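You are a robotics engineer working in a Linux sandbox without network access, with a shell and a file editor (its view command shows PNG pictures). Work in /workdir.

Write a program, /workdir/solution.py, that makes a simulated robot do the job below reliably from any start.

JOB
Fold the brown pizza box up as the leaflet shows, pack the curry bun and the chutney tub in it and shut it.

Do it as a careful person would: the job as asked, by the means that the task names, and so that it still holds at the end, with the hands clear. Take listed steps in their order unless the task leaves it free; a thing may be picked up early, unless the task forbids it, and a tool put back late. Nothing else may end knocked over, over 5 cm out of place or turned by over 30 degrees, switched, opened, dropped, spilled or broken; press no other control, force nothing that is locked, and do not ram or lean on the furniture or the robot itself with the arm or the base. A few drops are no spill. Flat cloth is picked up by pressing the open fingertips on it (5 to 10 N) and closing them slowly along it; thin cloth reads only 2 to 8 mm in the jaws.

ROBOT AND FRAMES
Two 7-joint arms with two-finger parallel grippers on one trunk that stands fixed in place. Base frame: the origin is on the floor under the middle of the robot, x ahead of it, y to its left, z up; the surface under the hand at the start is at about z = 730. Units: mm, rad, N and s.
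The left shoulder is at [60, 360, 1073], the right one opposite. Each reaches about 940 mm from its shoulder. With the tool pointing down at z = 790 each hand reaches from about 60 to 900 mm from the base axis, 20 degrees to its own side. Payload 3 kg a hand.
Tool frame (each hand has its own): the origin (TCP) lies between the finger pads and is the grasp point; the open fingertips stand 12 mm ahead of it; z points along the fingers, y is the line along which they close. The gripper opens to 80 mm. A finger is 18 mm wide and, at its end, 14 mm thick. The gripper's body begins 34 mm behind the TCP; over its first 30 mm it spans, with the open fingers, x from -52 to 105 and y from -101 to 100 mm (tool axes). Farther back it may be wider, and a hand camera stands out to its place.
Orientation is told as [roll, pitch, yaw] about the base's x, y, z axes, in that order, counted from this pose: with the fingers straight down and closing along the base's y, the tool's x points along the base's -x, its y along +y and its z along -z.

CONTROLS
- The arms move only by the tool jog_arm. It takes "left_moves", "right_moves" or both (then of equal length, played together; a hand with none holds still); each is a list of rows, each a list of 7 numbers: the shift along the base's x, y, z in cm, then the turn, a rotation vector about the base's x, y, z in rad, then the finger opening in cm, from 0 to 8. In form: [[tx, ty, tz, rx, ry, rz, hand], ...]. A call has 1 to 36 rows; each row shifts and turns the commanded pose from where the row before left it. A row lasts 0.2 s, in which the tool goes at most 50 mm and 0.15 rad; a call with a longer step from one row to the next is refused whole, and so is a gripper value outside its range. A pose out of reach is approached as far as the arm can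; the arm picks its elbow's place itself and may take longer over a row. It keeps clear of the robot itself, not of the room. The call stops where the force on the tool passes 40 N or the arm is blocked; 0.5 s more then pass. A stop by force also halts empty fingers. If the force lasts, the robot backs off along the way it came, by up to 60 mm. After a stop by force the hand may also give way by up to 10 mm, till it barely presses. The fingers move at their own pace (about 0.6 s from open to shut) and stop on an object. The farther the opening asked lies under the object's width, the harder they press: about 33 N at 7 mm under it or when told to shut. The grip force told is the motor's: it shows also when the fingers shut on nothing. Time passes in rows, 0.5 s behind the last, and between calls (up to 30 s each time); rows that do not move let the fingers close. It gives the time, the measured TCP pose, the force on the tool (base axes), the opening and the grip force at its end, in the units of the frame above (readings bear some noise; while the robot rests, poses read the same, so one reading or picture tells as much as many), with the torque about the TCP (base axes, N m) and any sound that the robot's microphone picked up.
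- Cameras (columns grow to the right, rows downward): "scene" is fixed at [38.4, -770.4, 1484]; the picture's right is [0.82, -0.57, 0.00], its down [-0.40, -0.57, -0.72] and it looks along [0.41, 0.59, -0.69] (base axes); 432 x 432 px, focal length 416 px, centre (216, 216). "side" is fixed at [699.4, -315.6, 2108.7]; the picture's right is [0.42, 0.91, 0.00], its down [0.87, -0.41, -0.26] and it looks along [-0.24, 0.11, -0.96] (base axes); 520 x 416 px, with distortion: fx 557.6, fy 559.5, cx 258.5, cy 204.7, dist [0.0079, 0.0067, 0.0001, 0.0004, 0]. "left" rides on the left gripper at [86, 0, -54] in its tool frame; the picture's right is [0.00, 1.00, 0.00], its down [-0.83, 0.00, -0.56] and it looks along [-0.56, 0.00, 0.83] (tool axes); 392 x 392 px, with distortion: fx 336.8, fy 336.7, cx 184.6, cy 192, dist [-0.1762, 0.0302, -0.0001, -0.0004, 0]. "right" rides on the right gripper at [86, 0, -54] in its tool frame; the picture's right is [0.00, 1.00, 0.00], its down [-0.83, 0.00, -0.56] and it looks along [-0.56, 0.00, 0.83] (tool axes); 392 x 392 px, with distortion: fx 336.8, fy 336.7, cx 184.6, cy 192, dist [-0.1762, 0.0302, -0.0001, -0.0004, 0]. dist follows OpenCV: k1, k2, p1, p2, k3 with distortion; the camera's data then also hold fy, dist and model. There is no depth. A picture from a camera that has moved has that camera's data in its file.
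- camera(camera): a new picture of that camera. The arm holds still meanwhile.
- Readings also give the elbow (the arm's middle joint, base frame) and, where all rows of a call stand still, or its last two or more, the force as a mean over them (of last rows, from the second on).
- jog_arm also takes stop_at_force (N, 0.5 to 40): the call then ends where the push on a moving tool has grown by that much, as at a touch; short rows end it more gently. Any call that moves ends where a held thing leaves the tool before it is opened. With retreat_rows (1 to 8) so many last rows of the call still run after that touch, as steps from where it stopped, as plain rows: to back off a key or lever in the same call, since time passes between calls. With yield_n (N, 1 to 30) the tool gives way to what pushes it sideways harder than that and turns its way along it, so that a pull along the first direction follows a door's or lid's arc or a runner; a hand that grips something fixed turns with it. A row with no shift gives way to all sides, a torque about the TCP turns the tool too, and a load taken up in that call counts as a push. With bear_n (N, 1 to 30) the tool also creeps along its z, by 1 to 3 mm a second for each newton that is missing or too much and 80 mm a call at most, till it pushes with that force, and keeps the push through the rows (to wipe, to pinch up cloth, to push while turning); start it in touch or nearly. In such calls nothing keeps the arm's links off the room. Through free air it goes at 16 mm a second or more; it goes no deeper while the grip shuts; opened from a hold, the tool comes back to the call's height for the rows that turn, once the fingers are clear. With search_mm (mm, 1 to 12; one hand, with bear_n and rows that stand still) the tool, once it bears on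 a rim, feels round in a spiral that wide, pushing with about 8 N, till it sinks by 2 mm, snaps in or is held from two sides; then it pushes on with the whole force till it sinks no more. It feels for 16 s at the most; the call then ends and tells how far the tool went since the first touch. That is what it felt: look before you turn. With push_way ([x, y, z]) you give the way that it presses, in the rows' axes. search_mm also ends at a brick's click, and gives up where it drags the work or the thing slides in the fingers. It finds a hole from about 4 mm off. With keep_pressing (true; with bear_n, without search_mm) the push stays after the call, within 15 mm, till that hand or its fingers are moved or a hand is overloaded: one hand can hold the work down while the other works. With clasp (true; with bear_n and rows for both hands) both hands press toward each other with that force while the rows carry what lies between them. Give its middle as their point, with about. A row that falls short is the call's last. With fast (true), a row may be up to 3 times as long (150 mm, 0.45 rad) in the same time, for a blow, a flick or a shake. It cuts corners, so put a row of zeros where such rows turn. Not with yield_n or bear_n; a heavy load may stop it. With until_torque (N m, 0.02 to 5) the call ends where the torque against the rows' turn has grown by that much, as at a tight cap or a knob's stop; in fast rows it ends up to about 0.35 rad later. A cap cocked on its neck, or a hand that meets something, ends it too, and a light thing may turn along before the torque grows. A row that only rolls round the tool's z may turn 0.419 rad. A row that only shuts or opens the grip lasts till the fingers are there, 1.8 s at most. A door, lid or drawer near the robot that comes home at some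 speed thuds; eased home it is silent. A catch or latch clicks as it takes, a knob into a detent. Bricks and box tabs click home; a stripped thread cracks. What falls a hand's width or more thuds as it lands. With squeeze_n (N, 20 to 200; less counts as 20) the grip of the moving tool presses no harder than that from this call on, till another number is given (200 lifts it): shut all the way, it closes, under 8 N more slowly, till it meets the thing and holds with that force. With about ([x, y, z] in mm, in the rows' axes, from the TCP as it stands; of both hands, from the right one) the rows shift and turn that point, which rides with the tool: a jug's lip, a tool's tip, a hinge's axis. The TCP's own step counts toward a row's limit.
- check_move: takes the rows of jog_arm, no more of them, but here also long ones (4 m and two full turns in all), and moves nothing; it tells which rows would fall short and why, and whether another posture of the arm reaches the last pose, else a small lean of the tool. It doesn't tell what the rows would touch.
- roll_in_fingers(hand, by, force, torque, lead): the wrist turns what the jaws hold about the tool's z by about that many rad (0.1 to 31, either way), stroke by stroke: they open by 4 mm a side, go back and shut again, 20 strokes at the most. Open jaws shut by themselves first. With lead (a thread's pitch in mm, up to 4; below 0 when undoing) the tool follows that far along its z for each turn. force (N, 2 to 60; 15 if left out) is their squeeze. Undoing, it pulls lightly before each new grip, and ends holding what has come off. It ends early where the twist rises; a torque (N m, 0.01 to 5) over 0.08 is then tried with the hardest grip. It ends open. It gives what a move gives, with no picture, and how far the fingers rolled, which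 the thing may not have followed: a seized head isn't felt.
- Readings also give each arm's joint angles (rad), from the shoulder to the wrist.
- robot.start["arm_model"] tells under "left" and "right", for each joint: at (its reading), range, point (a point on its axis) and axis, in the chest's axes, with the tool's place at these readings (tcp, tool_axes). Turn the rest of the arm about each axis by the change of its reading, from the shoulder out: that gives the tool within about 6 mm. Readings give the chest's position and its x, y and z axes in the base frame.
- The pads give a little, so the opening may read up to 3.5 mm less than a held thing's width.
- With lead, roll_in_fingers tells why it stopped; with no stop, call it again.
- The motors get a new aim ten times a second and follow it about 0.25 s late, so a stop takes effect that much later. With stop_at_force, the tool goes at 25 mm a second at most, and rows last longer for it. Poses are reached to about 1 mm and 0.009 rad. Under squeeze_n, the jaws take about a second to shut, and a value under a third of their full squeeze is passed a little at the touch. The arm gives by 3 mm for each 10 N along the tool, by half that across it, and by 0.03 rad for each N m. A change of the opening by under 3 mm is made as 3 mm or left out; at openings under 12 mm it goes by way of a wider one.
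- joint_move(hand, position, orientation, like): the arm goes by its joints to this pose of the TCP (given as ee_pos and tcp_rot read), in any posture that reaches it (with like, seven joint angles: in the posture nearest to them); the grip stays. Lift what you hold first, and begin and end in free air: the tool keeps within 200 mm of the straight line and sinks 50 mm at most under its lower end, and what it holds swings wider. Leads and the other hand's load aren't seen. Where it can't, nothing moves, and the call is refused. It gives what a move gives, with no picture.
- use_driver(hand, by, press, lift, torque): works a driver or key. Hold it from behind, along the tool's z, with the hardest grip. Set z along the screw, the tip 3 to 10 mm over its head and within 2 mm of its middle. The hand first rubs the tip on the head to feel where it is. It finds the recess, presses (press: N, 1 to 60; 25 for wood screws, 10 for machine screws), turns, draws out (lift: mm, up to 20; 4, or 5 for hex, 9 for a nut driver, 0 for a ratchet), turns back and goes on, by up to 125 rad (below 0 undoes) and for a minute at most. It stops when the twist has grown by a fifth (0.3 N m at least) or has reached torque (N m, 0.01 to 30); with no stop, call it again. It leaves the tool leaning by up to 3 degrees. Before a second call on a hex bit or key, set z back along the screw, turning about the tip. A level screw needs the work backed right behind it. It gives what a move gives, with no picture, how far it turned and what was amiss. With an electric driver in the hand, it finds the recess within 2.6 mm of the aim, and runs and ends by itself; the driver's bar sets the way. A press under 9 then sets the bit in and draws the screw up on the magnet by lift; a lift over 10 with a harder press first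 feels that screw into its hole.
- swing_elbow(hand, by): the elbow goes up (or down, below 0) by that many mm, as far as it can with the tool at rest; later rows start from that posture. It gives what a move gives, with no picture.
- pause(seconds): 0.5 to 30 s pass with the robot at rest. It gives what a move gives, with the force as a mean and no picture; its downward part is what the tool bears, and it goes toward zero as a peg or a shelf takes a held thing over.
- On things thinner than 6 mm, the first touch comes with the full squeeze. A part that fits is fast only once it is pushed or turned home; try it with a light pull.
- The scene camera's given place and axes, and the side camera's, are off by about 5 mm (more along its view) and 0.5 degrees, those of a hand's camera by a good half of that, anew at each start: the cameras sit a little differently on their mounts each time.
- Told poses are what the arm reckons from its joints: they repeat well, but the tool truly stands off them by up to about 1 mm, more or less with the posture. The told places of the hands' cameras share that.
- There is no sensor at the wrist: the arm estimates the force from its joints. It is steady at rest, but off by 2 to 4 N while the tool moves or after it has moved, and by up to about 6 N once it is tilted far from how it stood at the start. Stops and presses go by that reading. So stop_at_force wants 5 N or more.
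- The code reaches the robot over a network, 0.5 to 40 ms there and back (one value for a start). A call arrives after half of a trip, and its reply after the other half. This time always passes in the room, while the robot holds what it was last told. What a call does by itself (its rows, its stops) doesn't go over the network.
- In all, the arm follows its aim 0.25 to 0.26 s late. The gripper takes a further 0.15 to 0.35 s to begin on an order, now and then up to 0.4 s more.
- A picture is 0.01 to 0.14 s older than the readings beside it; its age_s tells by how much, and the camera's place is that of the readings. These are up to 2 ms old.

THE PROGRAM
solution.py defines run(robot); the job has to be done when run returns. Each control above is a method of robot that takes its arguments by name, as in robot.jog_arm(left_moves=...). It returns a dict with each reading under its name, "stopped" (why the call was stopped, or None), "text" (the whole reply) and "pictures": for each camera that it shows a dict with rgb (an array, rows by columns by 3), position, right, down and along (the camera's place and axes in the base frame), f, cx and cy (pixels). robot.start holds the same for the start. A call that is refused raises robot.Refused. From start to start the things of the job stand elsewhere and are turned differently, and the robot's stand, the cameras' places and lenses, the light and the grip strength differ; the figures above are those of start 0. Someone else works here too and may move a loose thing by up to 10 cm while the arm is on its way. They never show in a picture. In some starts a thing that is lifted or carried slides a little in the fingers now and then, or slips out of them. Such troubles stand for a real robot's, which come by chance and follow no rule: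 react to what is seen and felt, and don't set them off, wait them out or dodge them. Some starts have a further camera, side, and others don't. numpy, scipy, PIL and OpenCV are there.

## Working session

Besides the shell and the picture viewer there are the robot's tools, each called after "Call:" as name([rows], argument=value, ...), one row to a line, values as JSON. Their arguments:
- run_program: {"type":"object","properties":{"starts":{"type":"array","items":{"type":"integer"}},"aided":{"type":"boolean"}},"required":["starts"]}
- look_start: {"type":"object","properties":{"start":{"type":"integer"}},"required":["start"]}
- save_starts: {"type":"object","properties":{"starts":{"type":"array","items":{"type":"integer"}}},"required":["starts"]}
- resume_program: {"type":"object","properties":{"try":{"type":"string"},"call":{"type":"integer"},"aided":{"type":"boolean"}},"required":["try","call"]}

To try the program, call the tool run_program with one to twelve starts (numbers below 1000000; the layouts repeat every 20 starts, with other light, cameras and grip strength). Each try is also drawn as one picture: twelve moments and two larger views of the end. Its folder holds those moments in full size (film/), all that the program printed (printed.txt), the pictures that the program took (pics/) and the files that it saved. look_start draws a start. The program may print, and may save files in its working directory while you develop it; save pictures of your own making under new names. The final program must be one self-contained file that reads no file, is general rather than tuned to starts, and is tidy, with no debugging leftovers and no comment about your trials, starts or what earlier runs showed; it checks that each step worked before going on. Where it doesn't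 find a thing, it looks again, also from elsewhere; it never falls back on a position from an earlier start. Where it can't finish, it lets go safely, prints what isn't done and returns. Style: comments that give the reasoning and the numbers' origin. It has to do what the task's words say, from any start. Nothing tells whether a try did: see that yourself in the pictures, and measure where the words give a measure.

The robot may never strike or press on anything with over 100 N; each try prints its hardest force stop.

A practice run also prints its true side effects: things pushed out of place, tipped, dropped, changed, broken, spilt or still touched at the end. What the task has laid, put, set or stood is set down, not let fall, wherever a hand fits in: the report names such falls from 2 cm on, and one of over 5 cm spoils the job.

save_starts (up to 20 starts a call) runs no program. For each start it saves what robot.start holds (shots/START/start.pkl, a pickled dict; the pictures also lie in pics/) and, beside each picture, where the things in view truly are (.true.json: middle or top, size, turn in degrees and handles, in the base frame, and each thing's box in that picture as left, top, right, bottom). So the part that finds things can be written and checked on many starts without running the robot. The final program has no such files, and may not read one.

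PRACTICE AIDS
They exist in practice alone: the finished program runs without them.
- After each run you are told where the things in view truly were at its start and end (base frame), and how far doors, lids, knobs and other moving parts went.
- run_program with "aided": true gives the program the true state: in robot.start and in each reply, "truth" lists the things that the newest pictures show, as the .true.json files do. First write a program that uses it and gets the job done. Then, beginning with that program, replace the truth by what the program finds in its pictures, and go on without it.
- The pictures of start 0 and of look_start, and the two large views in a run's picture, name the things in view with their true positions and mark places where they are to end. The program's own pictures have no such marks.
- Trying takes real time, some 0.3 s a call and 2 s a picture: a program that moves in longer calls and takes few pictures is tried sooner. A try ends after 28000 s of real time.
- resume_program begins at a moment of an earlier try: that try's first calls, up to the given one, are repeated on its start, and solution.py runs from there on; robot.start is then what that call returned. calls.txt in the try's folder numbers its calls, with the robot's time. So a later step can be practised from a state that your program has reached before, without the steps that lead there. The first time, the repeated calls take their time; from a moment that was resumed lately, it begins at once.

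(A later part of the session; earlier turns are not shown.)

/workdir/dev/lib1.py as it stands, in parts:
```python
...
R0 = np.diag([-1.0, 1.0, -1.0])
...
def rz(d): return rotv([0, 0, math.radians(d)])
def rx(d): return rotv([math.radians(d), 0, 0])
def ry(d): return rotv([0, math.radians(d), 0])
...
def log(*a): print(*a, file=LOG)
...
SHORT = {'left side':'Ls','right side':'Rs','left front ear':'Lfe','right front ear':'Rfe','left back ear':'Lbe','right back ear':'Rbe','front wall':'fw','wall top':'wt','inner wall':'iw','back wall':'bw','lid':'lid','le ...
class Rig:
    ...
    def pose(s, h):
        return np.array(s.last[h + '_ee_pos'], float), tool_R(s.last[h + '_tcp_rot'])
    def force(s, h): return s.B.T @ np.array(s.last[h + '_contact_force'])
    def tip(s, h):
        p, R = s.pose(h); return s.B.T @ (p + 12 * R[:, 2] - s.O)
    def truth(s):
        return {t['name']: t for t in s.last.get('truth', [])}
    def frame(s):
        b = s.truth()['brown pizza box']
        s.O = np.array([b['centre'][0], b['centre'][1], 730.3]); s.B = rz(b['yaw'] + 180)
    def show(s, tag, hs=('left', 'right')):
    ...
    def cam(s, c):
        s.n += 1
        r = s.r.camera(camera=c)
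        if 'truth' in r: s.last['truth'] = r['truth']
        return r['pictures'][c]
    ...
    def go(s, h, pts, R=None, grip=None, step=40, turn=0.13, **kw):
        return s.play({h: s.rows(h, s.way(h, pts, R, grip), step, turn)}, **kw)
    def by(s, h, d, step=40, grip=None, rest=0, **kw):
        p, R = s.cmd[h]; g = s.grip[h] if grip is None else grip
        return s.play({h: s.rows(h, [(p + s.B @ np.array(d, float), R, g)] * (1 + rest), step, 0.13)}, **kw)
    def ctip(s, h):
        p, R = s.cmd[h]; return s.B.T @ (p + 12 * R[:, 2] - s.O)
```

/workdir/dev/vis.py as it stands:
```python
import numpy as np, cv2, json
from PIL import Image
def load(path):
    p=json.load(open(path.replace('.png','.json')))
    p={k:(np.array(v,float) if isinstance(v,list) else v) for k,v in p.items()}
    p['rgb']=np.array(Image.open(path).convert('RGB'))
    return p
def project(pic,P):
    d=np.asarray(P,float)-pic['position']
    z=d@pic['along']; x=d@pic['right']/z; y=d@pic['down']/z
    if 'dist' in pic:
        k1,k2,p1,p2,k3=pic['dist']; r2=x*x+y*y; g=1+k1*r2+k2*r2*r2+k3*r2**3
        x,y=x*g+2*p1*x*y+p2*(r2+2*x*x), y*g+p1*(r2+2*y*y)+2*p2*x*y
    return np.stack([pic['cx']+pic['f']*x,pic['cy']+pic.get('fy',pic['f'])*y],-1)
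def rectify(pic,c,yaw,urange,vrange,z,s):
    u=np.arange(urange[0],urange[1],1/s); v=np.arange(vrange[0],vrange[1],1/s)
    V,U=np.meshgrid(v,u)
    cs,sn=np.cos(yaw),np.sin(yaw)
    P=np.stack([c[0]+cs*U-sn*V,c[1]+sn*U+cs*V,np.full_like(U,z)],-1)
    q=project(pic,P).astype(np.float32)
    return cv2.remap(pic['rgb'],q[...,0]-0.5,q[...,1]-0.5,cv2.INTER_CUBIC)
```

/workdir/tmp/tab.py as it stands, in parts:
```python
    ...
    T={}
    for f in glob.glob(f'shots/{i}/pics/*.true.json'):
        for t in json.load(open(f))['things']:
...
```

Call:
run_program(starts=[4], aided=true)

```text
start 4: the program ran to its end; ended at 154 s after 48 calls; force stops 0; side effects: bun box is still touched; picture: runs/007_start4/film.png
truly, at the start (base frame, mm): brown pizza box middle [441.0, -192.0, 731.0], turned 177.0 degrees; curry bun middle [603.0, 105.0, 757.0], turned 141.0 degrees; brown pizza box inside top [441.0, -194.0, 733.0], turned 177.0 degrees; chutney tub middle [672.0, 191.0, 756.0], turned 141.0 degrees; serving board middle [628.0, 136.0, 736.0], turned 141.0 degrees; pizza box leaflet middle [787.0, -308.0, 863.0], turned -98.0 degrees; brown pizza box left back ear middle [543.0, -310.0, 731.0], turned to 0.0 degrees (shut 90.0, open 0.0); brown pizza box left lid wing middle [528.0, -421.0, 731.0], turned to 0.0 degrees (shut 90.0, open 0.0); brown pizza box back wall middle [435.0, -305.0, 731.0], turned to -0.0 degrees (shut 90.0, open 0.0); brown pizza box lid middle [430.0, -413.0, 731.0], turned to 0.0 degrees (shut 90.0, open 0.0); brown pizza box left side middle [549.0, -198.0, 731.0], turned to 0.0 degrees (shut 90.0, open 0.0); brown pizza box inner wall middle [449.0, -30.0, 731.0], turned to 0.0 degrees (shut 90.0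, open 0.0); brown pizza box left front ear middle [554.0, -82.0, 731.0], turned to -0.0 degrees (shut 90.0, open 0.0); brown pizza box wall top middle [448.0, -54.0, 731.0], turned to -0.0 degrees (shut 90.0, open 0.0); teal t-shirt middle [571.0, 490.0, 752.0], its own corners (two of the hem, then the upper outer ends) [[521.0, 467.0, 733.0], [576.0, 496.0, 732.0], [604.0, 428.0, 731.0], [528.0, 605.0, 731.0]], the middle of its top edge [617.0, 525.0, 732.0], 22% lying open; brown pizza box lid flap middle [424.0, -517.0, 731.0], turned to 0.0 degrees (shut 90.0, open 0.0)
truly, at the end (base frame, mm): brown pizza box middle [441.0, -191.0, 731.0], turned 178.0 degrees; curry bun middle [603.0, 105.0, 757.0], turned 141.0 degrees; brown pizza box inside top [441.0, -193.0, 733.0], turned 178.0 degrees; chutney tub middle [672.0, 191.0, 756.0], turned 141.0 degrees; brown pizza box back wall middle [437.0, -304.0, 731.0], turned to 0.2 degrees (shut 90.0, open 0.0); brown pizza box left side middle [535.0, -194.0, 751.0], turned to 67.6 degrees (shut 90.0, open 0.0); brown pizza box left front ear middle [539.0, -79.0, 751.0], turned to -0.0 degrees (shut 90.0, open 0.0); brown pizza box left back ear middle [532.0, -307.0, 751.0], turned to 0.1 degrees (shut 90.0, open 0.0); brown pizza box right side middle [333.0, -188.0, 732.0], turned to 0.2 degrees (shut 90.0, open 0.0); brown pizza box right back ear middle [329.0, -300.0, 732.0], turned to 0.2 degrees (shut 90.0, open 0.0); brown pizza box lid middle [433.0, -412.0, 732.0], turned to -0.2 degrees (shut 90.0, open 0.0); brown pizza box front wall middle [444.0, -78.0, 732.0], turned to -0.0 degrees (shut 90.0, open 0.0); brown pizza box wall top middle [445.0, -53.0, 732.0], turned to -0.0 degrees (shut 90.0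, open 0.0); brown pizza box inner wall middle [446.0, -29.0, 732.0], turned to -0.0 degrees (shut 90.0, open 0.0); brown pizza box left lid wing middle [532.0, -418.0, 732.0], turned to -0.0 degrees (shut 90.0, open 0.0); brown pizza box right lid wing middle [335.0, -412.0, 732.0], turned to -0.0 degrees (shut 90.0, open 0.0)
truly, parts that move: brown pizza box left back ear turns from 90 (shut) to 0 (open) degrees: 0 at the start, 0 to 0.1 on the way, 0.1 at the end; brown pizza box left lid wing turns from 90 (shut) to 0 (open) degrees: 0 at the start, 0 to 0 on the way, -0 at the end; brown pizza box back wall turns from 90 (shut) to 0 (open) degrees: -0 at the start, -0 to 0.2 on the way, 0.2 at the end; brown pizza box lid turns from 90 (shut) to 0 (open) degrees: 0 at the start, -0.2 to 0 on the way, -0.2 at the end; brown pizza box left side turns from 90 (shut) to 0 (open) degrees: 0 at the start, 0 to 118.5 on the way, 67.6 at the end; brown pizza box inner wall turns from 90 (shut) to 0 (open) degrees: 0 at the start, 0 to 0 on the way, -0 at the end; brown pizza box left front ear turns from 90 (shut) to 0 (open) degrees: -0 at the start, -0 to -0 on the way, -0 at the end; brown pizza box wall top turns from 90 (shut) to 0 (open) degrees: -0 at the start, -0 to -0 on the way, -0 at the end
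```

```bash
cd /workdir; cat $(ls -d runs/* | tail -1)/log.txt
```

```text
[6] beside: L[155.4  60.7   8.2] F[-0.8 -0.3  0.2] R[ -0.4 -55.2   9.9] F[-0.1 -0.3 -0.2] box[0.  0.  0.7] 177/0 
[7] touch: L[155.4  60.8   8.3] F[-0.9 -0.2  0.3] R[ -0. -55.   3.] F[-1.  -0.4  1. ] box[0.  0.  0.7] 177/0  STOP stopped in row 5 (right hand): the force on the tool changed by as muc
[8] press: L[155.   60.9   8.6] F[-0.9 -0.2  0.4] R[ -0.  -55.    2.8] F[-6.7 -2.8 23.1] box[0.  0.  0.7] 177/0 
[9] contact: L[140.7  62.3   0.2] F[8.7 0.9 0.1] box[-1.  -0.1  0.7] 178/0 
[10] arc3: L[140.3  62.6   2. ] F[ 7.3  0.3 -1. ] box[-1.  -0.1  0.7] 178/0 Ls=3
[11] arc6: L[140.3  62.7   3.3] F[ 7.5  0.5 -1.7] box[-1.  -0.1  0.7] 178/0 Ls=4
[12] arc10: L[139.8  62.8   5.1] F[ 7.3  1.3 -2.9] box[-1.  -0.1  0.7] 178/0 Ls=7
[13] arc15: L[139.5  62.8   7.8] F[ 8.4  0.9 -3.5] box[-1.1  0.9  0.7] 178/0 Ls=10
[14] arc20: L[138.9  63.2  10.5] F[ 7.3  1.  -4.8] box[-1.1  0.9  0.7] 178/0 Ls=14
[15] arc25: L[138.   63.2  14.1] F[ 7.6  1.1 -4.5] box[-1.1  0.9  0.7] 178/0 Ls=18
[16] arc30: L[136.6  62.8  17.4] F[ 7.   1.5 -3.9] box[-1.1  0.9  0.7] 178/0 Ls=21
[17] release: L[150.1  60.8  19. ] F[-1.3 -0.8 -0.9] box[-1.1  0.9  0.7] 178/0 Ls=5
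[18] later: L[150.1  60.6  19.1] F[-1.1 -1.  -0.8] box[-1.1  0.9  0.7] 178/0 Ls=5
[19] contact: L[140.   60.8   2.6] F[ 3.8 -1.6 -1.1] box[-1.1  0.9  0.7] 178/0 Ls=7
[20] arc60: L[123.1  61.5  33. ] F[ 4.4 -0.7 -2.8] box[-1.1  0.9  0.7] 178/0 Ls=54
[21] release: L[150.4  60.6  33.4] F[-1.   0.2 -1.6] box[-1.1  0.9  0.7] 178/0 Ls=23
[22] later: L[150.3  60.7  33.3] F[-1.   0.2 -1.5] box[-1.1  0.9  0.7] 178/0 Ls=23
[23] contact: L[137.6  60.6  14.3] F[ 2.3  0.9 -0.4] box[-1.1  0.9  0.7] 178/0 Ls=24
[24] arc90: L[102.7  60.3  40.5] F[ 4.4 -0.8  0.8] box[-1.1  0.9  0.7] 178/0 Ls=85
[25] release: L[150.3  60.4  38.9] F[-1.6  0.4  0.1] box[-1.1  0.9  0.7] 178/0 Ls=41
[26] later: L[150.3  60.2  39.1] F[-1.5  0.4  0.1] box[-1.1  0.9  0.7] 178/0 Ls=41
[27] contact: L[131.9  60.2  24.1] F[-0.   0.4 -0.9] box[-0.1  1.   0.7] 178/0 Ls=41
[28] arc105: L[91.1 59.7 39.4] F[ 3.4 -2.4  1. ] box[-0.1  1.   0.7] 178/0 Ls=102
[30] release: L[149.7  60.   39.3] F[-1.  -0.8 -0.4] box[-0.1  1.   0.7] 178/0 Ls=51
[31] later: L[150.   60.1  39.6] F[-0.6 -0.6 -0.2] box[-0.1  1.   0.7] 178/0 Ls=51
[32] contact: L[126.5  59.6  28.9] F[ 1.  -0.6 -0.6] box[-0.1  1.   0.7] 178/0 Ls=51
[33] arc120: L[82.3 59.8 36.5] F[ 4.4 -1.4 -0.4] box[-0.1  1.   0.7] 178/0 Ls=116
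[35] release: L[149.8  59.6  39.7] F[-0.9 -0.3 -0.4] box[-0.1  1.   0.7] 178/0 Ls=58
[36] later: L[149.7  59.6  39.9] F[-0.9 -0.3 -0.4] box[-0.1  1.   0.7] 178/0 Ls=58
[37] contact: L[122.3  59.2  32. ] F[-0.9 -0.2 -0.2] box[-0.1  1.   0.7] 178/0 Ls=58
[38] arc135: L[79.3 59.6 35.7] F[11.3  0.3  4.2] box[-1.1  0.9  0.7] 178/0 Ls=118
[40] release: L[149.7  58.6  39.7] F[-0.7 -0.2 -0.5] box[-1.1  0.9  0.7] 178/0 Ls=64
[41] later: L[150.1  58.6  40.2] F[-0.8 -0.1 -1.2] box[-1.1  0.9  0.7] 178/0 Ls=64
[42] contact: L[119.3  58.   34.7] F[ 0.  -0.6 -1.2] box[-1.1  0.9  0.7] 178/0 Ls=64
[43] arc150: L[76.9 58.  35.5] F[16.5  1.5 16.7] box[-1.1  0.9  0.7] 178/0 Ls=118
[45] release: L[149.5  57.8  40.8] F[ 0.1 -0.1 -0.5] box[-1.1  0.9  0.7] 178/0 Ls=68
[46] later: L[149.5  57.7  40.8] F[-0.2 -0.1 -0.9] box[-1.1  0.9  0.7] 178/0 Ls=68
[47] 30 s: L[149.5  57.7  40.8] F[-0.2 -0.2 -0.8] R[  0.7 -53.9   2.8] F[-3.5  0.6 21.7] box[-0.1  1.   0.7] 178/0 Ls=68
```

```bash
cd /workdir; cat dev/lib1.py > solution.py; cat >> solution.py <<'E'
def run(robot):
    g = Rig(robot); g.frame()
    RR = rz(90) @ R0; RL = rz(-90) @ R0
    g.go('right', [(0,-100,200)], RR); g.go('left', [(0,150,200)], RL, grip=0); g.cam('left'); g.cam('right')
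    g.go('right', [(0,-55,10)], RR)
    g.go('left', [(155,60,100),(155,60,8)], RL); g.show('beside')
    g.by('right', (0,0,-10), step=2, stop_at_force=6); g.show('touch')
    g.by('right', (0,0,-8), step=2, rest=2); g.show('press')
    L = 43.4
    def F(a, pre=5):
        c, s = math.cos(math.radians(a)), math.sin(math.radians(a))
        if a <= 90:
            d = min(6, 1+a/12)
            return np.array([86.4 + L*c + 1.5*s - pre*max(0, 1-a/80) + 12, 60, 1.5 + L*s - 1.5*c - d])
        return np.array([86.4 + 37.8*c + 1.5*s + 12, 60, 1.5 + 37.8*s - 1.5*c])
    now = lambda: g.truth()['brown pizza box left side']['now']
    for top, hold, cyc in ((121,0,0),(121,0,0),(121,0,0),(121,0,5),(121,10,0),(121,30,0),(121,90,0),(135,0,0),(135,30,0),(150,30,0)):
        a0 = max(0, now() - 2)
        g.go('left', [F(a0)+[10,0,0], F(a0)+[10,0,0], F(a0)], step=3 if a0 < 10 else 10)
        g.go('left', [F(b) for b in np.linspace(a0,top,12)[1:]], step=4 if a0 < 10 else 10); g.show(f'arc{top} {hold} {cyc}', ['left'])
        if now() < 10: return
        for i in range(cyc):
            g.go('left', [F(90), F(60), F(90), F(top), F(top)], step=10)
        while hold > 0:
            g.n += 1; g.last = robot.pause(seconds=min(30,hold)); hold -= 30; g.show('held', ['left'])
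        g.go('left', [F(105), F(90), F(90)+[40,0,0]], step=12); g.show('release', ['left'])
        g.n += 1; g.last = robot.pause(seconds=3); g.show('later', [])
    g.n += 1; g.last = robot.pause(seconds=30); g.show('30 s')
    g.n += 1; g.last = robot.pause(seconds=30); g.show('30 s')
E
```

```text
(no output)
```

Call:
run_program(starts=[4], aided=true)

```text
start 4: the program ran to its end; ended at 382 s after 62 calls; force stops 0; side effects: bun box is still touched; picture: runs/008_start4/film.png
truly, at the start (base frame, mm): brown pizza box middle [441.0, -192.0, 731.0], turned 177.0 degrees; curry bun middle [603.0, 105.0, 757.0], turned 141.0 degrees; brown pizza box inside top [441.0, -194.0, 733.0], turned 177.0 degrees; chutney tub middle [672.0, 191.0, 756.0], turned 141.0 degrees; serving board middle [628.0, 136.0, 736.0], turned 141.0 degrees; pizza box leaflet middle [787.0, -308.0, 863.0], turned -98.0 degrees; brown pizza box left back ear middle [543.0, -310.0, 731.0], turned to 0.0 degrees (shut 90.0, open 0.0); brown pizza box left lid wing middle [528.0, -421.0, 731.0], turned to 0.0 degrees (shut 90.0, open 0.0); brown pizza box back wall middle [435.0, -305.0, 731.0], turned to -0.0 degrees (shut 90.0, open 0.0); brown pizza box lid middle [430.0, -413.0, 731.0], turned to 0.0 degrees (shut 90.0, open 0.0); brown pizza box left side middle [549.0, -198.0, 731.0], turned to 0.0 degrees (shut 90.0, open 0.0); brown pizza box inner wall middle [449.0, -30.0, 731.0], turned to 0.0 degrees (shut 90.0, open 0.0); brown pizza box left front ear middle [554.0, -82.0, 731.0], turned to -0.0 degrees (shut 90.0, open 0.0); brown pizza box wall top middle [448.0, -54.0, 731.0], turned to -0.0 degrees (shut 90.0, open 0.0); teal t-shirt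 middle [571.0, 490.0, 752.0], its own corners (two of the hem, then the upper outer ends) [[521.0, 467.0, 733.0], [576.0, 496.0, 732.0], [604.0, 428.0, 731.0], [528.0, 605.0, 731.0]], the middle of its top edge [617.0, 525.0, 732.0], 22% lying open; brown pizza box lid flap middle [424.0, -517.0, 731.0], turned to 0.0 degrees (shut 90.0, open 0.0)
truly, at the end (base frame, mm): brown pizza box middle [440.0, -191.0, 731.0], turned 178.0 degrees; curry bun middle [603.0, 105.0, 757.0], turned 141.0 degrees; brown pizza box inside top [440.0, -193.0, 733.0], turned 178.0 degrees; chutney tub middle [672.0, 191.0, 756.0], turned 141.0 degrees; brown pizza box back wall middle [437.0, -304.0, 731.0], turned to 0.2 degrees (shut 90.0, open 0.0); brown pizza box left front ear middle [537.0, -78.0, 752.0], turned to 0.0 degrees (shut 90.0, open 0.0); brown pizza box left side middle [534.0, -194.0, 752.0], turned to 70.1 degrees (shut 90.0, open 0.0); brown pizza box left back ear middle [531.0, -306.0, 752.0], turned to 0.1 degrees (shut 90.0, open 0.0); brown pizza box right side middle [332.0, -188.0, 732.0], turned to 0.2 degrees (shut 90.0, open 0.0); brown pizza box right back ear middle [329.0, -301.0, 732.0], turned to 0.3 degrees (shut 90.0, open 0.0); brown pizza box front wall middle [443.0, -78.0, 732.0], turned to -0.0 degrees (shut 90.0, open 0.0); brown pizza box lid middle [434.0, -412.0, 732.0], turned to -0.2 degrees (shut 90.0, open 0.0); brown pizza box wall top middle [444.0, -53.0, 732.0], turned to -0.0 degrees (shut 90.0, open 0.0); brown pizza box inner wall middle [445.0, -29.0, 732.0], turned to -0.0 degrees (shut 90.0, open 0.0); brown pizza box left lid wing middle [532.0, -418.0, 732.0], turned to -0.0 degrees (shut 90.0, open 0.0); brown pizza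 box right lid wing middle [335.0, -412.0, 732.0], turned to -0.0 degrees (shut 90.0, open 0.0)
truly, parts that move: brown pizza box left back ear turns from 90 (shut) to 0 (open) degrees: 0 at the start, 0 to 0.1 on the way, 0.1 at the end; brown pizza box left lid wing turns from 90 (shut) to 0 (open) degrees: 0 at the start, 0 to 0 on the way, -0 at the end; brown pizza box back wall turns from 90 (shut) to 0 (open) degrees: -0 at the start, -0 to 0.2 on the way, 0.2 at the end; brown pizza box lid turns from 90 (shut) to 0 (open) degrees: 0 at the start, -0.2 to 0 on the way, -0.2 at the end; brown pizza box left side turns from 90 (shut) to 0 (open) degrees: 0 at the start, 0 to 118.8 on the way, 70.1 at the end; brown pizza box inner wall turns from 90 (shut) to 0 (open) degrees: 0 at the start, 0 to 0 on the way, -0 at the end; brown pizza box left front ear turns from 90 (shut) to 0 (open) degrees: -0 at the start, -0 to -0 on the way, 0 at the end; brown pizza box wall top turns from 90 (shut) to 0 (open) degrees: -0 at the start, -0 to -0 on the way, -0 at the end
```

```bash
cd /workdir; cat $(ls -d runs/* | tail -1)/log.txt
```

```text
[6] beside: L[155.1  60.8   8.2] F[-1.2 -0.4 -0.1] R[ -0.1 -55.1  10.2] F[-0.4 -0.2 -0.8] box[0.  0.  0.7] 177/0 
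[7] touch: L[155.   60.9   8.4] F[-1.4 -0.4  0.1] R[ -0.  -55.2   2.9] F[-1.  -0.5  1.2] box[0.  0.  0.7] 177/0  STOP stopped in row 5 (right hand): the force on the tool changed by as muc
[8] press: L[154.9  61.    8.6] F[-1.2 -0.5  0.1] R[  0.1 -55.1   2.7] F[-4.4 -3.9 22.4] box[0.  0.  0.7] 177/0 
[10] arc121 0 0: L[80.7 61.  36.3] F[-0.6 -0.3 -1.1] box[-1.1  0.9  0.7] 178/0 Ls=15
[11] release: L[139.8  61.3  39.7] F[-0.9  0.5 -0.6] box[-1.1  0.9  0.7] 178/0 Ls=15
[12] later: box[-1.1  0.9  0.7] 178/0 Ls=15
[14] arc121 0 0: L[81.8 60.7 38.7] F[2.2 0.6 3.7] box[-1.1  0.9  0.7] 178/0 Ls=114
[15] release: L[139.9  61.6  39.1] F[-1.6 -0.3 -0.6] box[-1.1  0.9  0.7] 178/0 Ls=56
[16] later: box[-1.1  0.9  0.7] 178/0 Ls=56
[18] arc121 0 0: L[81.6 61.  36.9] F[2.7 0.8 0.3] box[-1.1  0.9  0.7] 178/0 Ls=116
[19] release: L[140.1  61.6  39.3] F[-2.1  0.5 -1.1] box[-1.1  0.9  0.7] 178/0 Ls=59
[20] later: box[-1.1  0.9  0.7] 178/0 Ls=59
[22] arc121 0 5: L[81.9 60.7 36.8] F[ 3.3  1.3 -0.1] box[-1.1  0.9  0.7] 178/0 Ls=116
[28] release: L[139.6  61.3  40. ] F[-0.2 -1.1 -0.4] box[-1.1  0.9  0.7] 178/0 Ls=67
[29] later: box[-1.1  0.9  0.7] 178/0 Ls=67
[31] arc121 10 0: L[81.4 60.9 36.9] F[ 2.6 -1.1  1.4] box[-1.1  0.9  0.7] 178/0 Ls=117
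[32] held: L[81.4 60.9 36.9] F[ 2.3 -0.8  1.7] box[-1.1  0.9  0.7] 178/0 Ls=117
[33] release: L[139.9  62.   39. ] F[-0.5  0.1  0.1] box[-1.1  0.9  0.7] 178/0 Ls=68
[34] later: box[-1.1  0.9  0.7] 178/0 Ls=68
[36] arc121 30 0: L[81.5 61.6 36.8] F[ 3.1 -1.8 -0.2] box[-1.1  0.9  0.7] 178/0 Ls=117
[37] held: L[81.2 61.8 36.9] F[ 2.4 -0.8  0.4] box[-1.1  0.9  0.7] 178/0 Ls=117
[38] release: L[139.9  62.3  39.9] F[-0.1 -0.  -0.6] box[-1.1  0.9  0.7] 178/0 Ls=69
[39] later: box[-1.1  0.9  0.7] 178/0 Ls=69
[41] arc121 90 0: L[81.4 61.9 36.5] F[ 3.4 -0.2 -0.2] box[-1.1  0.9  0.7] 178/0 Ls=117
[42] held: L[81.4 62.  36.6] F[ 2.9 -0.   0.5] box[-1.1  0.9  0.7] 178/0 Ls=117
[43] held: L[81.3 62.1 36.7] F[2.7 0.  0.6] box[-1.1  0.9  0.7] 178/0 Ls=117
[44] held: L[81.3 62.1 36.7] F[2.6 0.  0.7] box[-1.1  0.9  0.7] 178/0 Ls=117
[45] release: L[139.9  62.9  39.2] F[-0.6  0.7 -0.7] box[-1.1  0.9  0.7] 178/0 Ls=69
[46] later: box[-1.1  0.9  0.7] 178/0 Ls=69
[48] arc135 0 0: L[79.5 62.4 36.3] F[11.5 -0.6  7.2] box[-1.1  0.9  0.7] 178/0 Ls=117
[49] release: L[140.6  62.3  39.9] F[-1.  -0.3 -1.7] box[-1.1  0.9  0.7] 178/0 Ls=69
[50] later: box[-1.1  0.9  0.7] 178/0 Ls=69
[52] arc135 30 0: L[79.2 62.1 36.5] F[10.6  0.8  7.7] box[-1.1  0.9  0.7] 178/0 Ls=117
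[53] held: L[78.3 62.4 36.2] F[7.9 0.6 8.4] box[-2.   0.9  0.7] 179/0 Ls=118
[54] release: L[140.7  62.8  40.4] F[-0.3 -0.9  0.1] box[-2.   0.9  0.7] 178/0 Ls=69
[55] later: box[-2.   0.9  0.7] 178/0 Ls=69
[57] arc150 30 0: L[77.1 62.3 35.6] F[14.3  1.2 18.2] box[-2.   0.9  0.7] 178/0 Ls=118
[58] held: L[75.9 62.9 34.3] F[11.8  2.2 17.2] box[-3.   0.8  0.7] 179/0 Ls=119
[59] release: L[141.1  63.5  40. ] F[-1.1 -0.3  0.4] box[-2.   0.9  0.7] 179/0 Ls=70
[60] later: box[-2.   0.9  0.7] 179/0 Ls=70
[61] 30 s: L[141.   63.3  40.3] F[-1.  -0.1  0.4] R[  0.4 -53.8   2.5] F[-3.6 -0.4 20.8] box[-1.1  0.9  0.7] 178/0 Ls=70
[62] 30 s: L[141.1  63.3  40.2] F[-1.1 -0.2  0.3] R[  0.7 -53.9   2.6] F[-2.4 -0.3 20.5] box[-1.1  0.9  0.7] 178/0 Ls=70
```

```bash
cd /workdir; cat dev/lib1.py > solution.py; cat >> solution.py <<'E'
def run(robot):
    g = Rig(robot)
    g.O = np.array([480., -20, 730]); 
    g.go('right', [(0,-400,300)], R0)
    g.O = np.array([480., 270, 730]); 
    g.go('left', [(0,0,120)], R0, grip=0)
    def probe(R, h, tag):
        g.go('left', [(0,0,max(h,g.ctip('left')[2]))]); g.go('left', [(0,0,h)], R)
        g.by('left', (0,0,-h-8), step=4, stop_at_force=6)
        g.by('left', (0,0,-1.2), rest=2)
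        p, Rm = g.pose('left')
        log(tag, 'down in tool', np.round(Rm.T @ [0,0,-1], 3).tolist(), 'tcp height %.1f' % (p[2]-730), g.force('left'), g.last['left_wrist_torque'])
    probe(R0, 8, 'flat')
    B = rz(-90) @ R0
    for a in (5,10,20,30,40,50,60,70): probe(rx(-a) @ B, 12 if a<35 else 25+(a-35)*2, f'cam down {a}') if a<=40 else None
    g.by('left',(0,0,60))
    B = rz(90) @ R0
    g.go('left', [(0,0,80)], R0)
    for a in (5,10,20,30,40,50,60,70): probe(rx(-a) @ B, 12 if a<35 else 25+(a-35)*1, f'cam up {a}')
    g.by('left',(0,0,60))
    g.go('left', [(0,0,100)], R0)
    for a in (5,10,15,20,25,30,40): probe(rx(-a) @ R0, 12 if a<18 else 15+(a-18)*1.5, f'roll {a}')
    g.by('left',(0,0,60))
    g.go('left', [(0,0,100)], R0, grip=80)
    for a in (0,5,10,20): probe(rx(-a) @ R0, 12+a, f'open roll {a}')
    g.by('left',(0,0,100))
E
```

```text
(no output)
```

Call:
run_program(starts=[4])

```text
start 4: the program ran to its end; ended at 132 s after 109 calls; force stops 4, the hardest at 40 N; side effects: none; picture: runs/009_start4/film.png
truly, at the start (base frame, mm): brown pizza box middle [441.0, -192.0, 731.0], turned 177.0 degrees; curry bun middle [603.0, 105.0, 757.0], turned 141.0 degrees; brown pizza box inside top [441.0, -194.0, 733.0], turned 177.0 degrees; chutney tub middle [672.0, 191.0, 756.0], turned 141.0 degrees; serving board middle [628.0, 136.0, 736.0], turned 141.0 degrees; pizza box leaflet middle [787.0, -308.0, 863.0], turned -98.0 degrees; brown pizza box left back ear middle [543.0, -310.0, 731.0], turned to 0.0 degrees (shut 90.0, open 0.0); brown pizza box left lid wing middle [528.0, -421.0, 731.0], turned to 0.0 degrees (shut 90.0, open 0.0); brown pizza box back wall middle [435.0, -305.0, 731.0], turned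 to -0.0 degrees (shut 90.0, open 0.0); brown pizza box lid middle [430.0, -413.0, 731.0], turned to 0.0 degrees (shut 90.0, open 0.0); brown pizza box left side middle [549.0, -198.0, 731.0], turned to 0.0 degrees (shut 90.0, open 0.0); brown pizza box inner wall middle [449.0, -30.0, 731.0], turned to 0.0 degrees (shut 90.0, open 0.0); brown pizza box left front ear middle [554.0, -82.0, 731.0], turned to -0.0 degrees (shut 90.0, open 0.0); brown pizza box wall top middle [448.0, -54.0, 731.0], turned to -0.0 degrees (shut 90.0, open 0.0); teal t-shirt middle [571.0, 490.0, 752.0], its own corners (two of the hem, then the upper outer ends) [[521.0, 467.0, 733.0], [576.0, 496.0, 732.0], [604.0, 428.0, 731.0], [528.0, 605.0, 731.0]], the middle of its top edge [617.0, 525.0, 732.0], 22% lying open; brown pizza box lid flap middle [424.0, -517.0, 731.0], turned to 0.0 degrees (shut 90.0, open 0.0)
truly, at the end (base frame, mm): brown pizza box middle [441.0, -192.0, 731.0], turned 177.0 degrees; curry bun middle [603.0, 105.0, 757.0], turned 141.0 degrees; brown pizza box inside top [441.0, -194.0, 733.0], turned 177.0 degrees; chutney tub middle [672.0, 191.0, 756.0], turned 141.0 degrees; serving board middle [628.0, 136.0, 736.0], turned 141.0 degrees; teal t-shirt middle [571.0, 490.0, 752.0], its own corners (two of the hem, then the upper outer ends) [[521.0, 467.0, 733.0], [576.0, 496.0, 732.0], [604.0, 428.0, 731.0], [528.0, 605.0, 731.0]], the middle of its top edge [617.0, 525.0, 732.0], 22% lying open; brown pizza box left lid wing middle [528.0, -421.0, 731.0], turned to 0.0 degrees (shut 90.0, open 0.0); brown pizza box lid middle [430.0, -413.0, 731.0], turned to 0.0 degrees (shut 90.0, open 0.0); brown pizza box lid flap middle [424.0, -517.0, 731.0],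 turned to 0.0 degrees (shut 90.0, open 0.0); brown pizza box inner wall middle [449.0, -30.0, 731.0], turned to 0.0 degrees (shut 90.0, open 0.0); brown pizza box back wall middle [435.0, -305.0, 731.0], turned to -0.0 degrees (shut 90.0, open 0.0); brown pizza box left back ear middle [543.0, -310.0, 731.0], turned to 0.0 degrees (shut 90.0, open 0.0); brown pizza box right lid wing middle [331.0, -411.0, 731.0], turned to 0.0 degrees (shut 90.0, open 0.0); brown pizza box wall top middle [448.0, -54.0, 731.0], turned to -0.0 degrees (shut 90.0, open 0.0); brown pizza box right back ear middle [327.0, -299.0, 731.0], turned to 0.0 degrees (shut 90.0, open 0.0); brown pizza box front wall middle [446.0, -79.0, 731.0], turned to -0.0 degrees (shut 90.0, open 0.0)
truly, parts that move: brown pizza box left back ear turns from 90 (shut) to 0 (open) degrees: 0 at the start, 0 to 0 on the way, 0 at the end; brown pizza box left lid wing turns from 90 (shut) to 0 (open) degrees: 0 at the start, 0 to 0 on the way, 0 at the end; brown pizza box back wall turns from 90 (shut) to 0 (open) degrees: -0 at the start, -0 to -0 on the way, -0 at the end; brown pizza box lid turns from 90 (shut) to 0 (open) degrees: 0 at the start, 0 to 0 on the way, 0 at the end; brown pizza box left side turns from 90 (shut) to 0 (open) degrees: 0 at the start, 0 to 0 on the way, 0 at the end; brown pizza box inner wall turns from 90 (shut) to 0 (open) degrees: 0 at the start, 0 to 0 on the way, 0 at the end; brown pizza box left front ear turns from 90 (shut) to 0 (open) degrees: -0 at the start, -0 to -0 on the way, -0 at the end; brown pizza box wall top turns from 90 (shut) to 0 (open) degrees: -0 at the start, -0 to -0 on the way, -0 at the end
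```

```bash
cd /workdir; cat $(ls -d runs/* | tail -1)/log.txt; python3 - <<'E'
import os
for gl in ('osmesa','egl'):
    r=os.system(f'''MUJOCO_GL={gl} python3 -c "
import mujoco
m=mujoco.MjModel.from_xml_string('<mujoco><worldbody><geom size=\\"1\\"/></worldbody></mujoco>')
r=mujoco.Renderer(m); print(mujoco.__version__,'{gl} ok')" 2>&1 | tail -1''')
E
```

```text
flat down in tool [0.0, 0.0, 1.0] tcp height 12.1 [-0.9  0.   2.8] [0.14, -0.08, 0.15]
cam down 5 down in tool [0.082, 0.0, 0.997] tcp height 12.9 [-0.4  0.8  3.3] [0.0, -0.1, 0.03]
cam down 10 down in tool [0.175, 0.002, 0.985] tcp height 13.6 [-0.7  0.1  2.3] [0.08, -0.11, 0.03]
cam down 20 down in tool [0.342, 0.0, 0.94] tcp height 14.5 [-0.9  0.6  3.1] [0.09, -0.16, -0.01]
cam down 30 down in tool [0.501, -0.002, 0.865] tcp height 15.1 [-0.1  3.6  1.5] [-0.02, -0.21, -0.03]
cam down 40 down in tool [0.635, -0.002, 0.773] tcp height 22.8 [0.  0.1 0.4] [0.23, -0.25, -0.09]
cam up 5 down in tool [-0.082, 0.004, 0.997] tcp height 13.1 [-1.3  0.4  2. ] [0.01, -0.14, 0.06]
cam up 10 down in tool [-0.168, -0.0, 0.986] tcp height 13.6 [-1.3  0.5  1.3] [0.05, -0.13, 0.17]
cam up 20 down in tool [-0.347, -0.001, 0.938] tcp height 14.7 [-1.2  0.8  2.4] [0.01, -0.16, 0.14]
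cam up 30 down in tool [-0.503, -0.003, 0.864] tcp height 15.2 [-1.8  0.2  1.7] [-0.11, -0.29, 0.02]
cam up 40 down in tool [-0.643, 0.005, 0.766] tcp height 15.2 [0.8 1.1 1.5] [0.02, -0.09, -0.2]
cam up 50 down in tool [-0.768, -0.003, 0.641] tcp height 14.7 [-0.4 -0.1  1.3] [-0.19, -0.19, -0.05]
cam up 60 down in tool [-0.864, 0.002, 0.503] tcp height 22.4 [1.3 2.2 0. ] [-0.04, -0.22, -0.23]
cam up 70 down in tool [-0.938, -0.001, 0.346] tcp height 33.2 [-0.5  1.7  0.3] [-0.08, -0.42, 0.0]
roll 5 down in tool [-0.005, 0.084, 0.996] tcp height 13.6 [-4.3  1.   3.7] [0.18, -0.19, 0.06]
roll 10 down in tool [0.002, 0.173, 0.985] tcp height 14.6 [-1.6  0.7  2.6] [0.15, -0.27, 0.11]
roll 15 down in tool [0.002, 0.262, 0.965] tcp height 15.6 [-1.   0.7  2.6] [0.22, -0.1, -0.05]
roll 20 down in tool [0.0, 0.342, 0.94] tcp height 16.4 [-0.8 -0.6  2.6] [0.21, -0.09, 0.01]
roll 25 down in tool [0.003, 0.418, 0.909] tcp height 17.1 [-0.5  2.   1.4] [-0.1, -0.08, -0.07]
roll 30 down in tool [0.0, 0.499, 0.867] tcp height 17.8 [-0.3  2.7  1.4] [0.14, -0.15, 0.0]
roll 40 down in tool [0.0, 0.64, 0.768] tcp height 33.2 [ 0.  -0.3  1.3] [0.4, -0.28, -0.11]
open roll 0 down in tool [0.004, 0.002, 1.0] tcp height 12.6 [-0.8  1.4  1.2] [0.13, -0.02, 0.13]
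open roll 5 down in tool [0.0, 0.087, 0.996] tcp height 17.0 [-1.2 -0.1  2.6] [0.24, -0.04, 0.03]
open roll 10 down in tool [0.0, 0.168, 0.986] tcp height 21.1 [-1.   0.7  1.5] [0.2, -0.14, 0.08]
open roll 20 down in tool [0.003, 0.342, 0.94] tcp height 30.1 [-0.9  0.1  0.7] [0.18, -0.08, -0.01]
AttributeError: 'NoneType' object has no attribute 'glGetError'
AttributeError: 'NoneType' object has no attribute 'eglQueryString'
```

```bash
cd /workdir; cat > tmp/top.py <<'E'
import sys; sys.path.insert(0,'dev')
from vis import *
import glob
W=np.zeros((4*330,5*345,3),np.uint8)
for i in range(20):
    T={}
    for f in glob.glob(f'shots/{i}/pics/*.true.json'):
        for t in json.load(open(f))['things']: T[t['name']]=t
    p=load(f'shots/{i}/pics/000_scene.png')
    s=0.3
    im=rectify(p,(0,0),0,(0,1100),(-700,450),730,s).copy()
    for x in (200,300,400,600): cv2.line(im,(0,int(x*s)),(15,int(x*s)),(0,0,255),1)
    cv2.putText(im,str(i),(20,20),0,0.6,(0,255,0),2)
    W[(i//5)*330:(i//5)*330+im.shape[0],(i%5)*345:(i%5)*345+im.shape[1]]=im[:330,:345]
    L=T.get('pizza box leaflet'); sh=T.get('teal t-shirt')
    print(i, 'shirt',sh and sh['centre'][:2], 'leaf', L and (L['centre'][:2],L['yaw']), [(k,T[k]['centre'][:2],T[k]['yaw']) for k in ('lunch jar leaflet','hand mill leaflet') if k in T])
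Image.fromarray(W).save('tmp/a.png')
E
python3 tmp/top.py
```

```text
0 shirt [521.0, 490.0] leaf ([713.0, -348.0], -89.0) []
1 shirt None leaf ([742.0, -170.0], -90.0) []
2 shirt None leaf ([776.0, -152.0], -94.0) []
3 shirt None leaf ([676.0, -199.0], -96.0) [('hand mill leaflet', [927.0, -370.0], -90.0)]
4 shirt [571.0, 490.0] leaf ([787.0, -308.0], -98.0) []
5 shirt None leaf ([707.0, -298.0], -89.0) []
6 shirt None leaf None []
7 shirt None leaf ([757.0, -209.0], -92.0) []
8 shirt None leaf ([738.0, -152.0], -84.0) []
9 shirt [521.0, 540.0] leaf ([732.0, -244.0], -98.0) []
10 shirt None leaf ([675.0, -271.0], -92.0) []
11 shirt None leaf ([684.0, -182.0], -84.0) []
12 shirt None leaf ([728.0, -242.0], -90.0) []
13 shirt None leaf ([807.0, -156.0], -87.0) []
14 shirt None leaf ([748.0, -197.0], -91.0) []
15 shirt None leaf ([673.0, -322.0], -95.0) [('lunch jar leaflet', [927.0, -30.0], -90.0)]
16 shirt None leaf ([719.0, -248.0], -93.0) []
17 shirt None leaf ([752.0, -274.0], -82.0) []
18 shirt [472.0, 690.0] leaf ([665.0, -155.0], -92.0) []
19 shirt None leaf ([762.0, -167.0], -89.0) []
```

View /workdir/tmp/a.png

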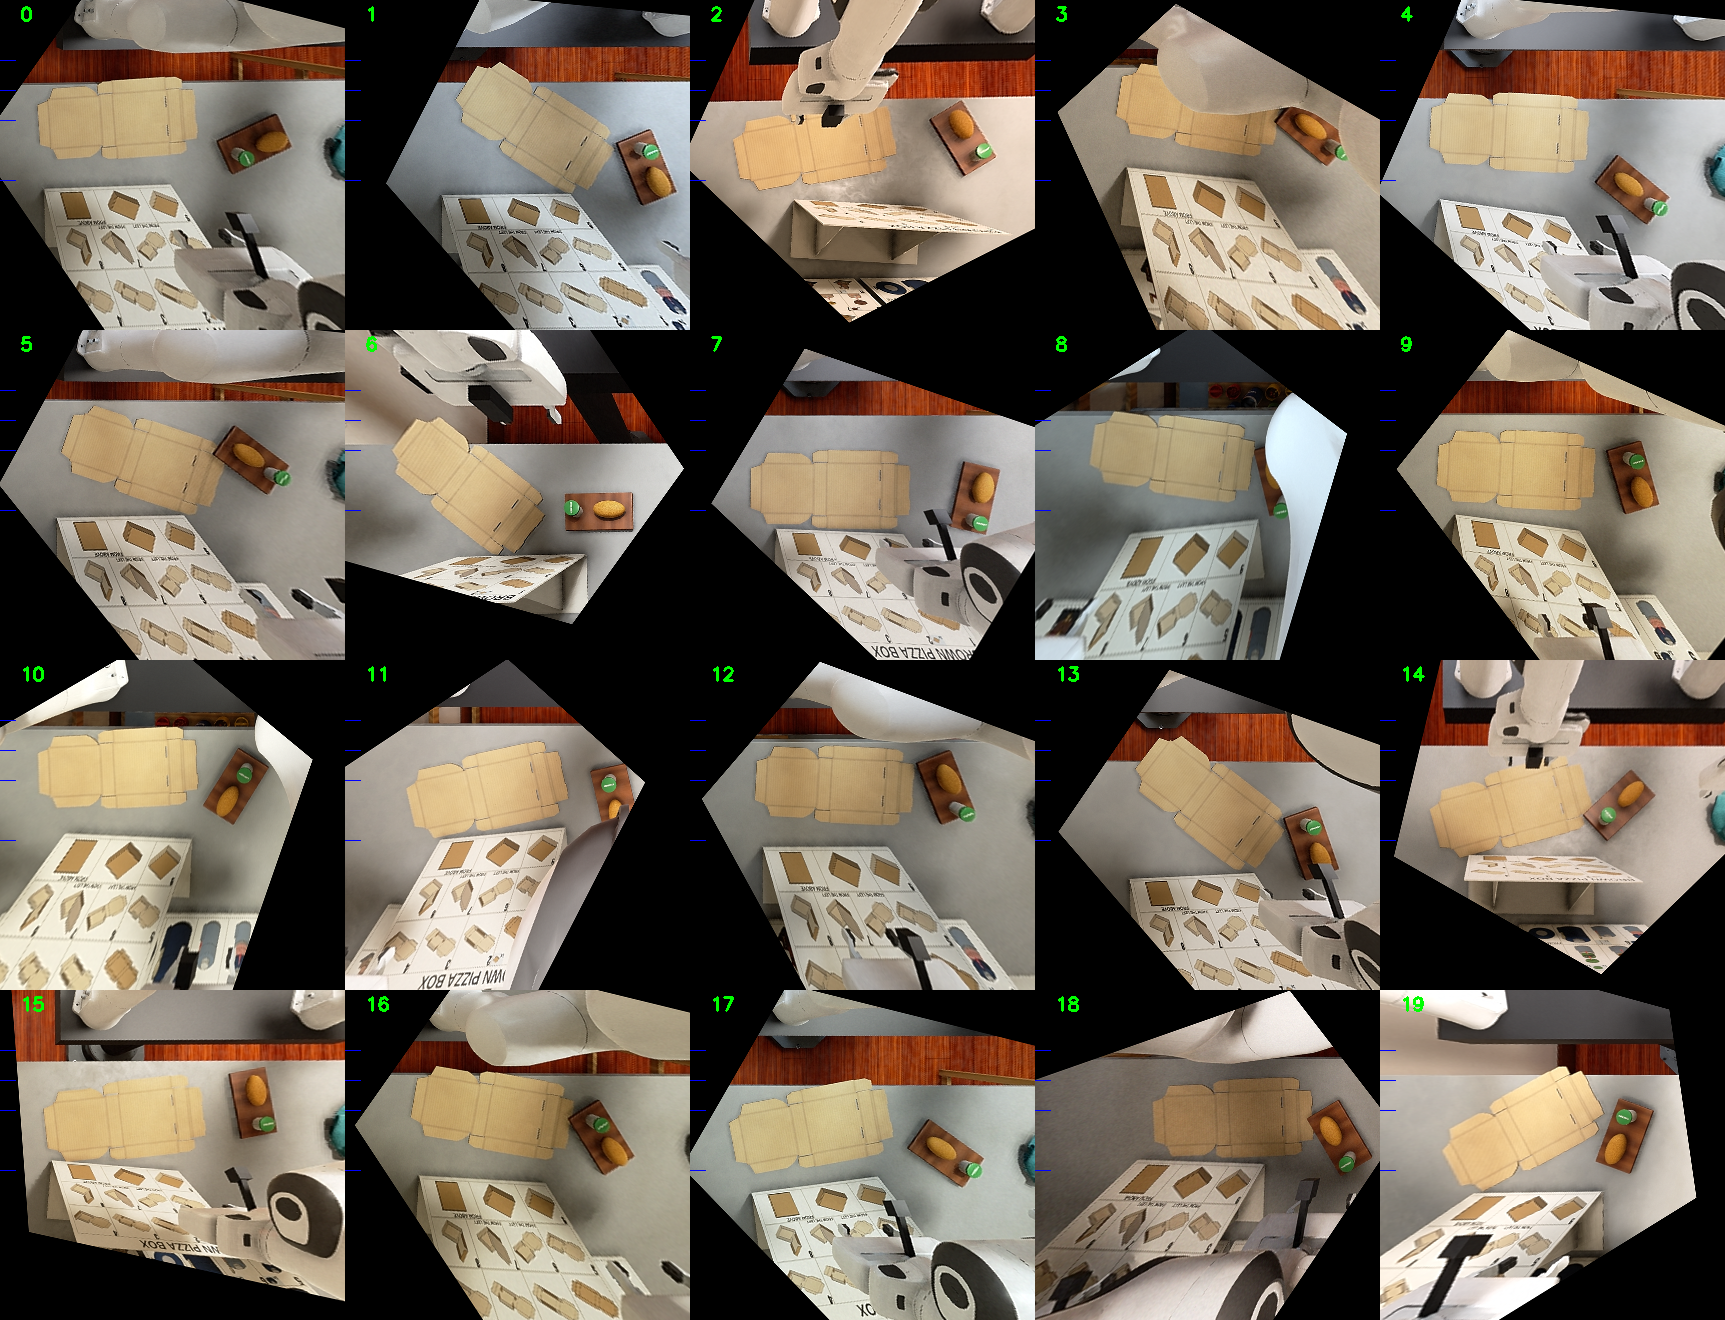

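```bash
cd /workdir; cat > dev/mk.py <<'E'
"""mk.py body.py [run stage]: builds solution.py; with a run and a stage it embeds the state saved there."""
import sys, base64, glob, pickle
src = open('dev/lib1.py').read() + open('dev/lib2.py').read()
if len(sys.argv) > 2:
    d = glob.glob(f'runs/{sys.argv[2]}*')[0]
    b = open(f'{d}/state_{sys.argv[3]}.pkl', 'rb').read()
    print('resume', d[5:], 'call', pickle.loads(b)['n'])
    src += f'STATE = pickle.loads(__import__("base64").b64decode({base64.b64encode(b)!r}))\n'
else: src += 'STATE = None\n'
open('solution.py', 'w').write(src + open(sys.argv[1]).read())
E
cat > dev/lib2.py <<'E'
RR = rz(90) @ R0; RL = rz(-90) @ R0
def cs(a): return math.cos(math.radians(a)), math.sin(math.radians(a))
def save(g, name):
    pickle.dump({k: v for k, v in g.__dict__.items() if k not in ('r', 'last')} | {'stage': name}, open(f'state_{name}.pkl', 'wb')); log('-- saved', name, g.n)
def staged(robot, stages, until=None):
    g = Rig(robot); on = STATE is None
    if STATE: g.__dict__.update(STATE)
    for f in stages:
        if on:
            f(g); save(g, f.__name__)
            if f.__name__ == until: break
        elif f.__name__ == STATE['stage']: on = True
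    return g
def now(g, k):
    n = {v: a for a, v in SHORT.items()}[k]; return g.truth()['brown pizza box ' + n]['now']
def lag(g, h):
    return g.tip(h) - g.ctip(h)
E
cat > dev/b1.py <<'E'
def begin(g):
    g.frame()
    g.go('right', [(0,-100,200)], RR); g.go('left', [(0,150,200)], RL, grip=80); g.cam('left'); g.cam('right')
    log([SHORT.get(k[16:]) for k in g.truth()])

def edge_path(a, L, pre, d):
    """finger's leading bottom corner, (out, up) from the hinge's foot"""
    c, s = cs(a)
    if a <= 90: return np.array([L*c + 1.5*s - pre*c, 1.5 + L*s - 1.5*c - d - pre*s*0.3])
    r = L - d
    return np.array([r*c + 1.5*s, 1.5 + r*s - 1.5*c])

def sides(g):
    g.go('right', [(0,-55,20),(0,-55,-6)], RR, step=15); g.show('press')
    for sg, k in ((1,'Ls'),(-1,'Rs')):
        R = ry(3*sg) @ RL
        def P(q): return np.array([sg*(86.4 + q[0] - 39.5), 58, q[1] + 2.8])
        g.go('left', [P((55,80))], R, grip=80)
        g.go('left', [P((52,10)), P((50,-0.7))], step=15); g.show('down')
        g.go('left', [P(edge_path(0,43.4,6,0.7))]*2, step=3); g.show('preload')
        g.go('left', [P(edge_path(a,43.4,6,0.7)) for a in range(5,50,5)], step=4); g.show('lift')
        g.go('left', [P((50,25)), P((50,2)), P((38,2))], step=15); g.show('again')
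        g.go('left', [P(edge_path(a,43.4,6,10)) for a in range(20,91,10)] + [P(edge_path(a,43.4,0,10)) for a in (100,110,121)], step=6); g.show('over')
        cyc = [P(edge_path(a,43.4,0,10)) for a in (95,65,55,65,95,121,123)]
        g.go('left', cyc*5, step=30); g.show('cycles')
        g.go('left', [P((5,34)), P((30,34)), P((30,80))], step=20); g.show('rest')

def ear(g, h, R, sg, e, k):
    """sg: side, e: +1 front, -1 back"""
    c, s = cs(70)
    def P(phi, r=36, gap=0):
        cp, sp = cs(phi)
        hinge = np.array([86.4 + 30*c/s, 88])
        d = np.array([-sp, cp]); n = np.array([cp, sp])
        q = hinge + r*d + (14*abs(cp) + 9*abs(sp) + 1.5 + gap)*n
        return np.array([sg*q[0], e*q[1], 26 + 8*sp])
    g.go(h, [P(0,gap=12)+[0,0,50]], R, grip=0)
    g.go(h, [P(0,gap=12)], step=20); g.show('by ear', [h])
    for a in (30,60,90,105,118,125):
        g.go(h, [P(a-10), P(a)], step=10); g.show(f'ear {a}', [h])
    g.go(h, [P(90), P(50), P(50,gap=10), P(50,gap=10)+[0,0,50]], step=20); g.show('ear rest', [h])

def back_ears(g):
    g.go('right', [(0,-55,70),(0,-130,80)], RR)
    g.go('left', [(0,55,80)], RL); g.go('left', [(0,55,20),(0,55,-3)], step=15); g.show('left holds')
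    ear(g, 'right', RR, 1, -1, 'Lbe'); ear(g, 'right', RR, -1, -1, 'Rbe')

def front_ears(g):
    g.go('left', [(0,55,70),(0,130,80)], RL)
    g.go('right', [(0,-50,80)], RR, grip=80); g.go('right', [(0,-50,20),(0,-50,-3)], step=15); g.show('right holds')
    ear(g, 'left', RL, 1, 1, 'Lfe'); ear(g, 'left', RL, -1, 1, 'Rfe')
    g.cam('scene')

def run(robot):
    staged(robot, [begin, sides, back_ears, front_ears])
E
python3 dev/mk.py dev/b1.py
cat > lg <<'E'
#!/bin/bash
d=$(ls -d /workdir/runs/* | tail -1); echo $d; cat $d/log.txt; grep -A12 Traceback $d/printed.txt
E
chmod +x lg
```

```text
(no output)
```

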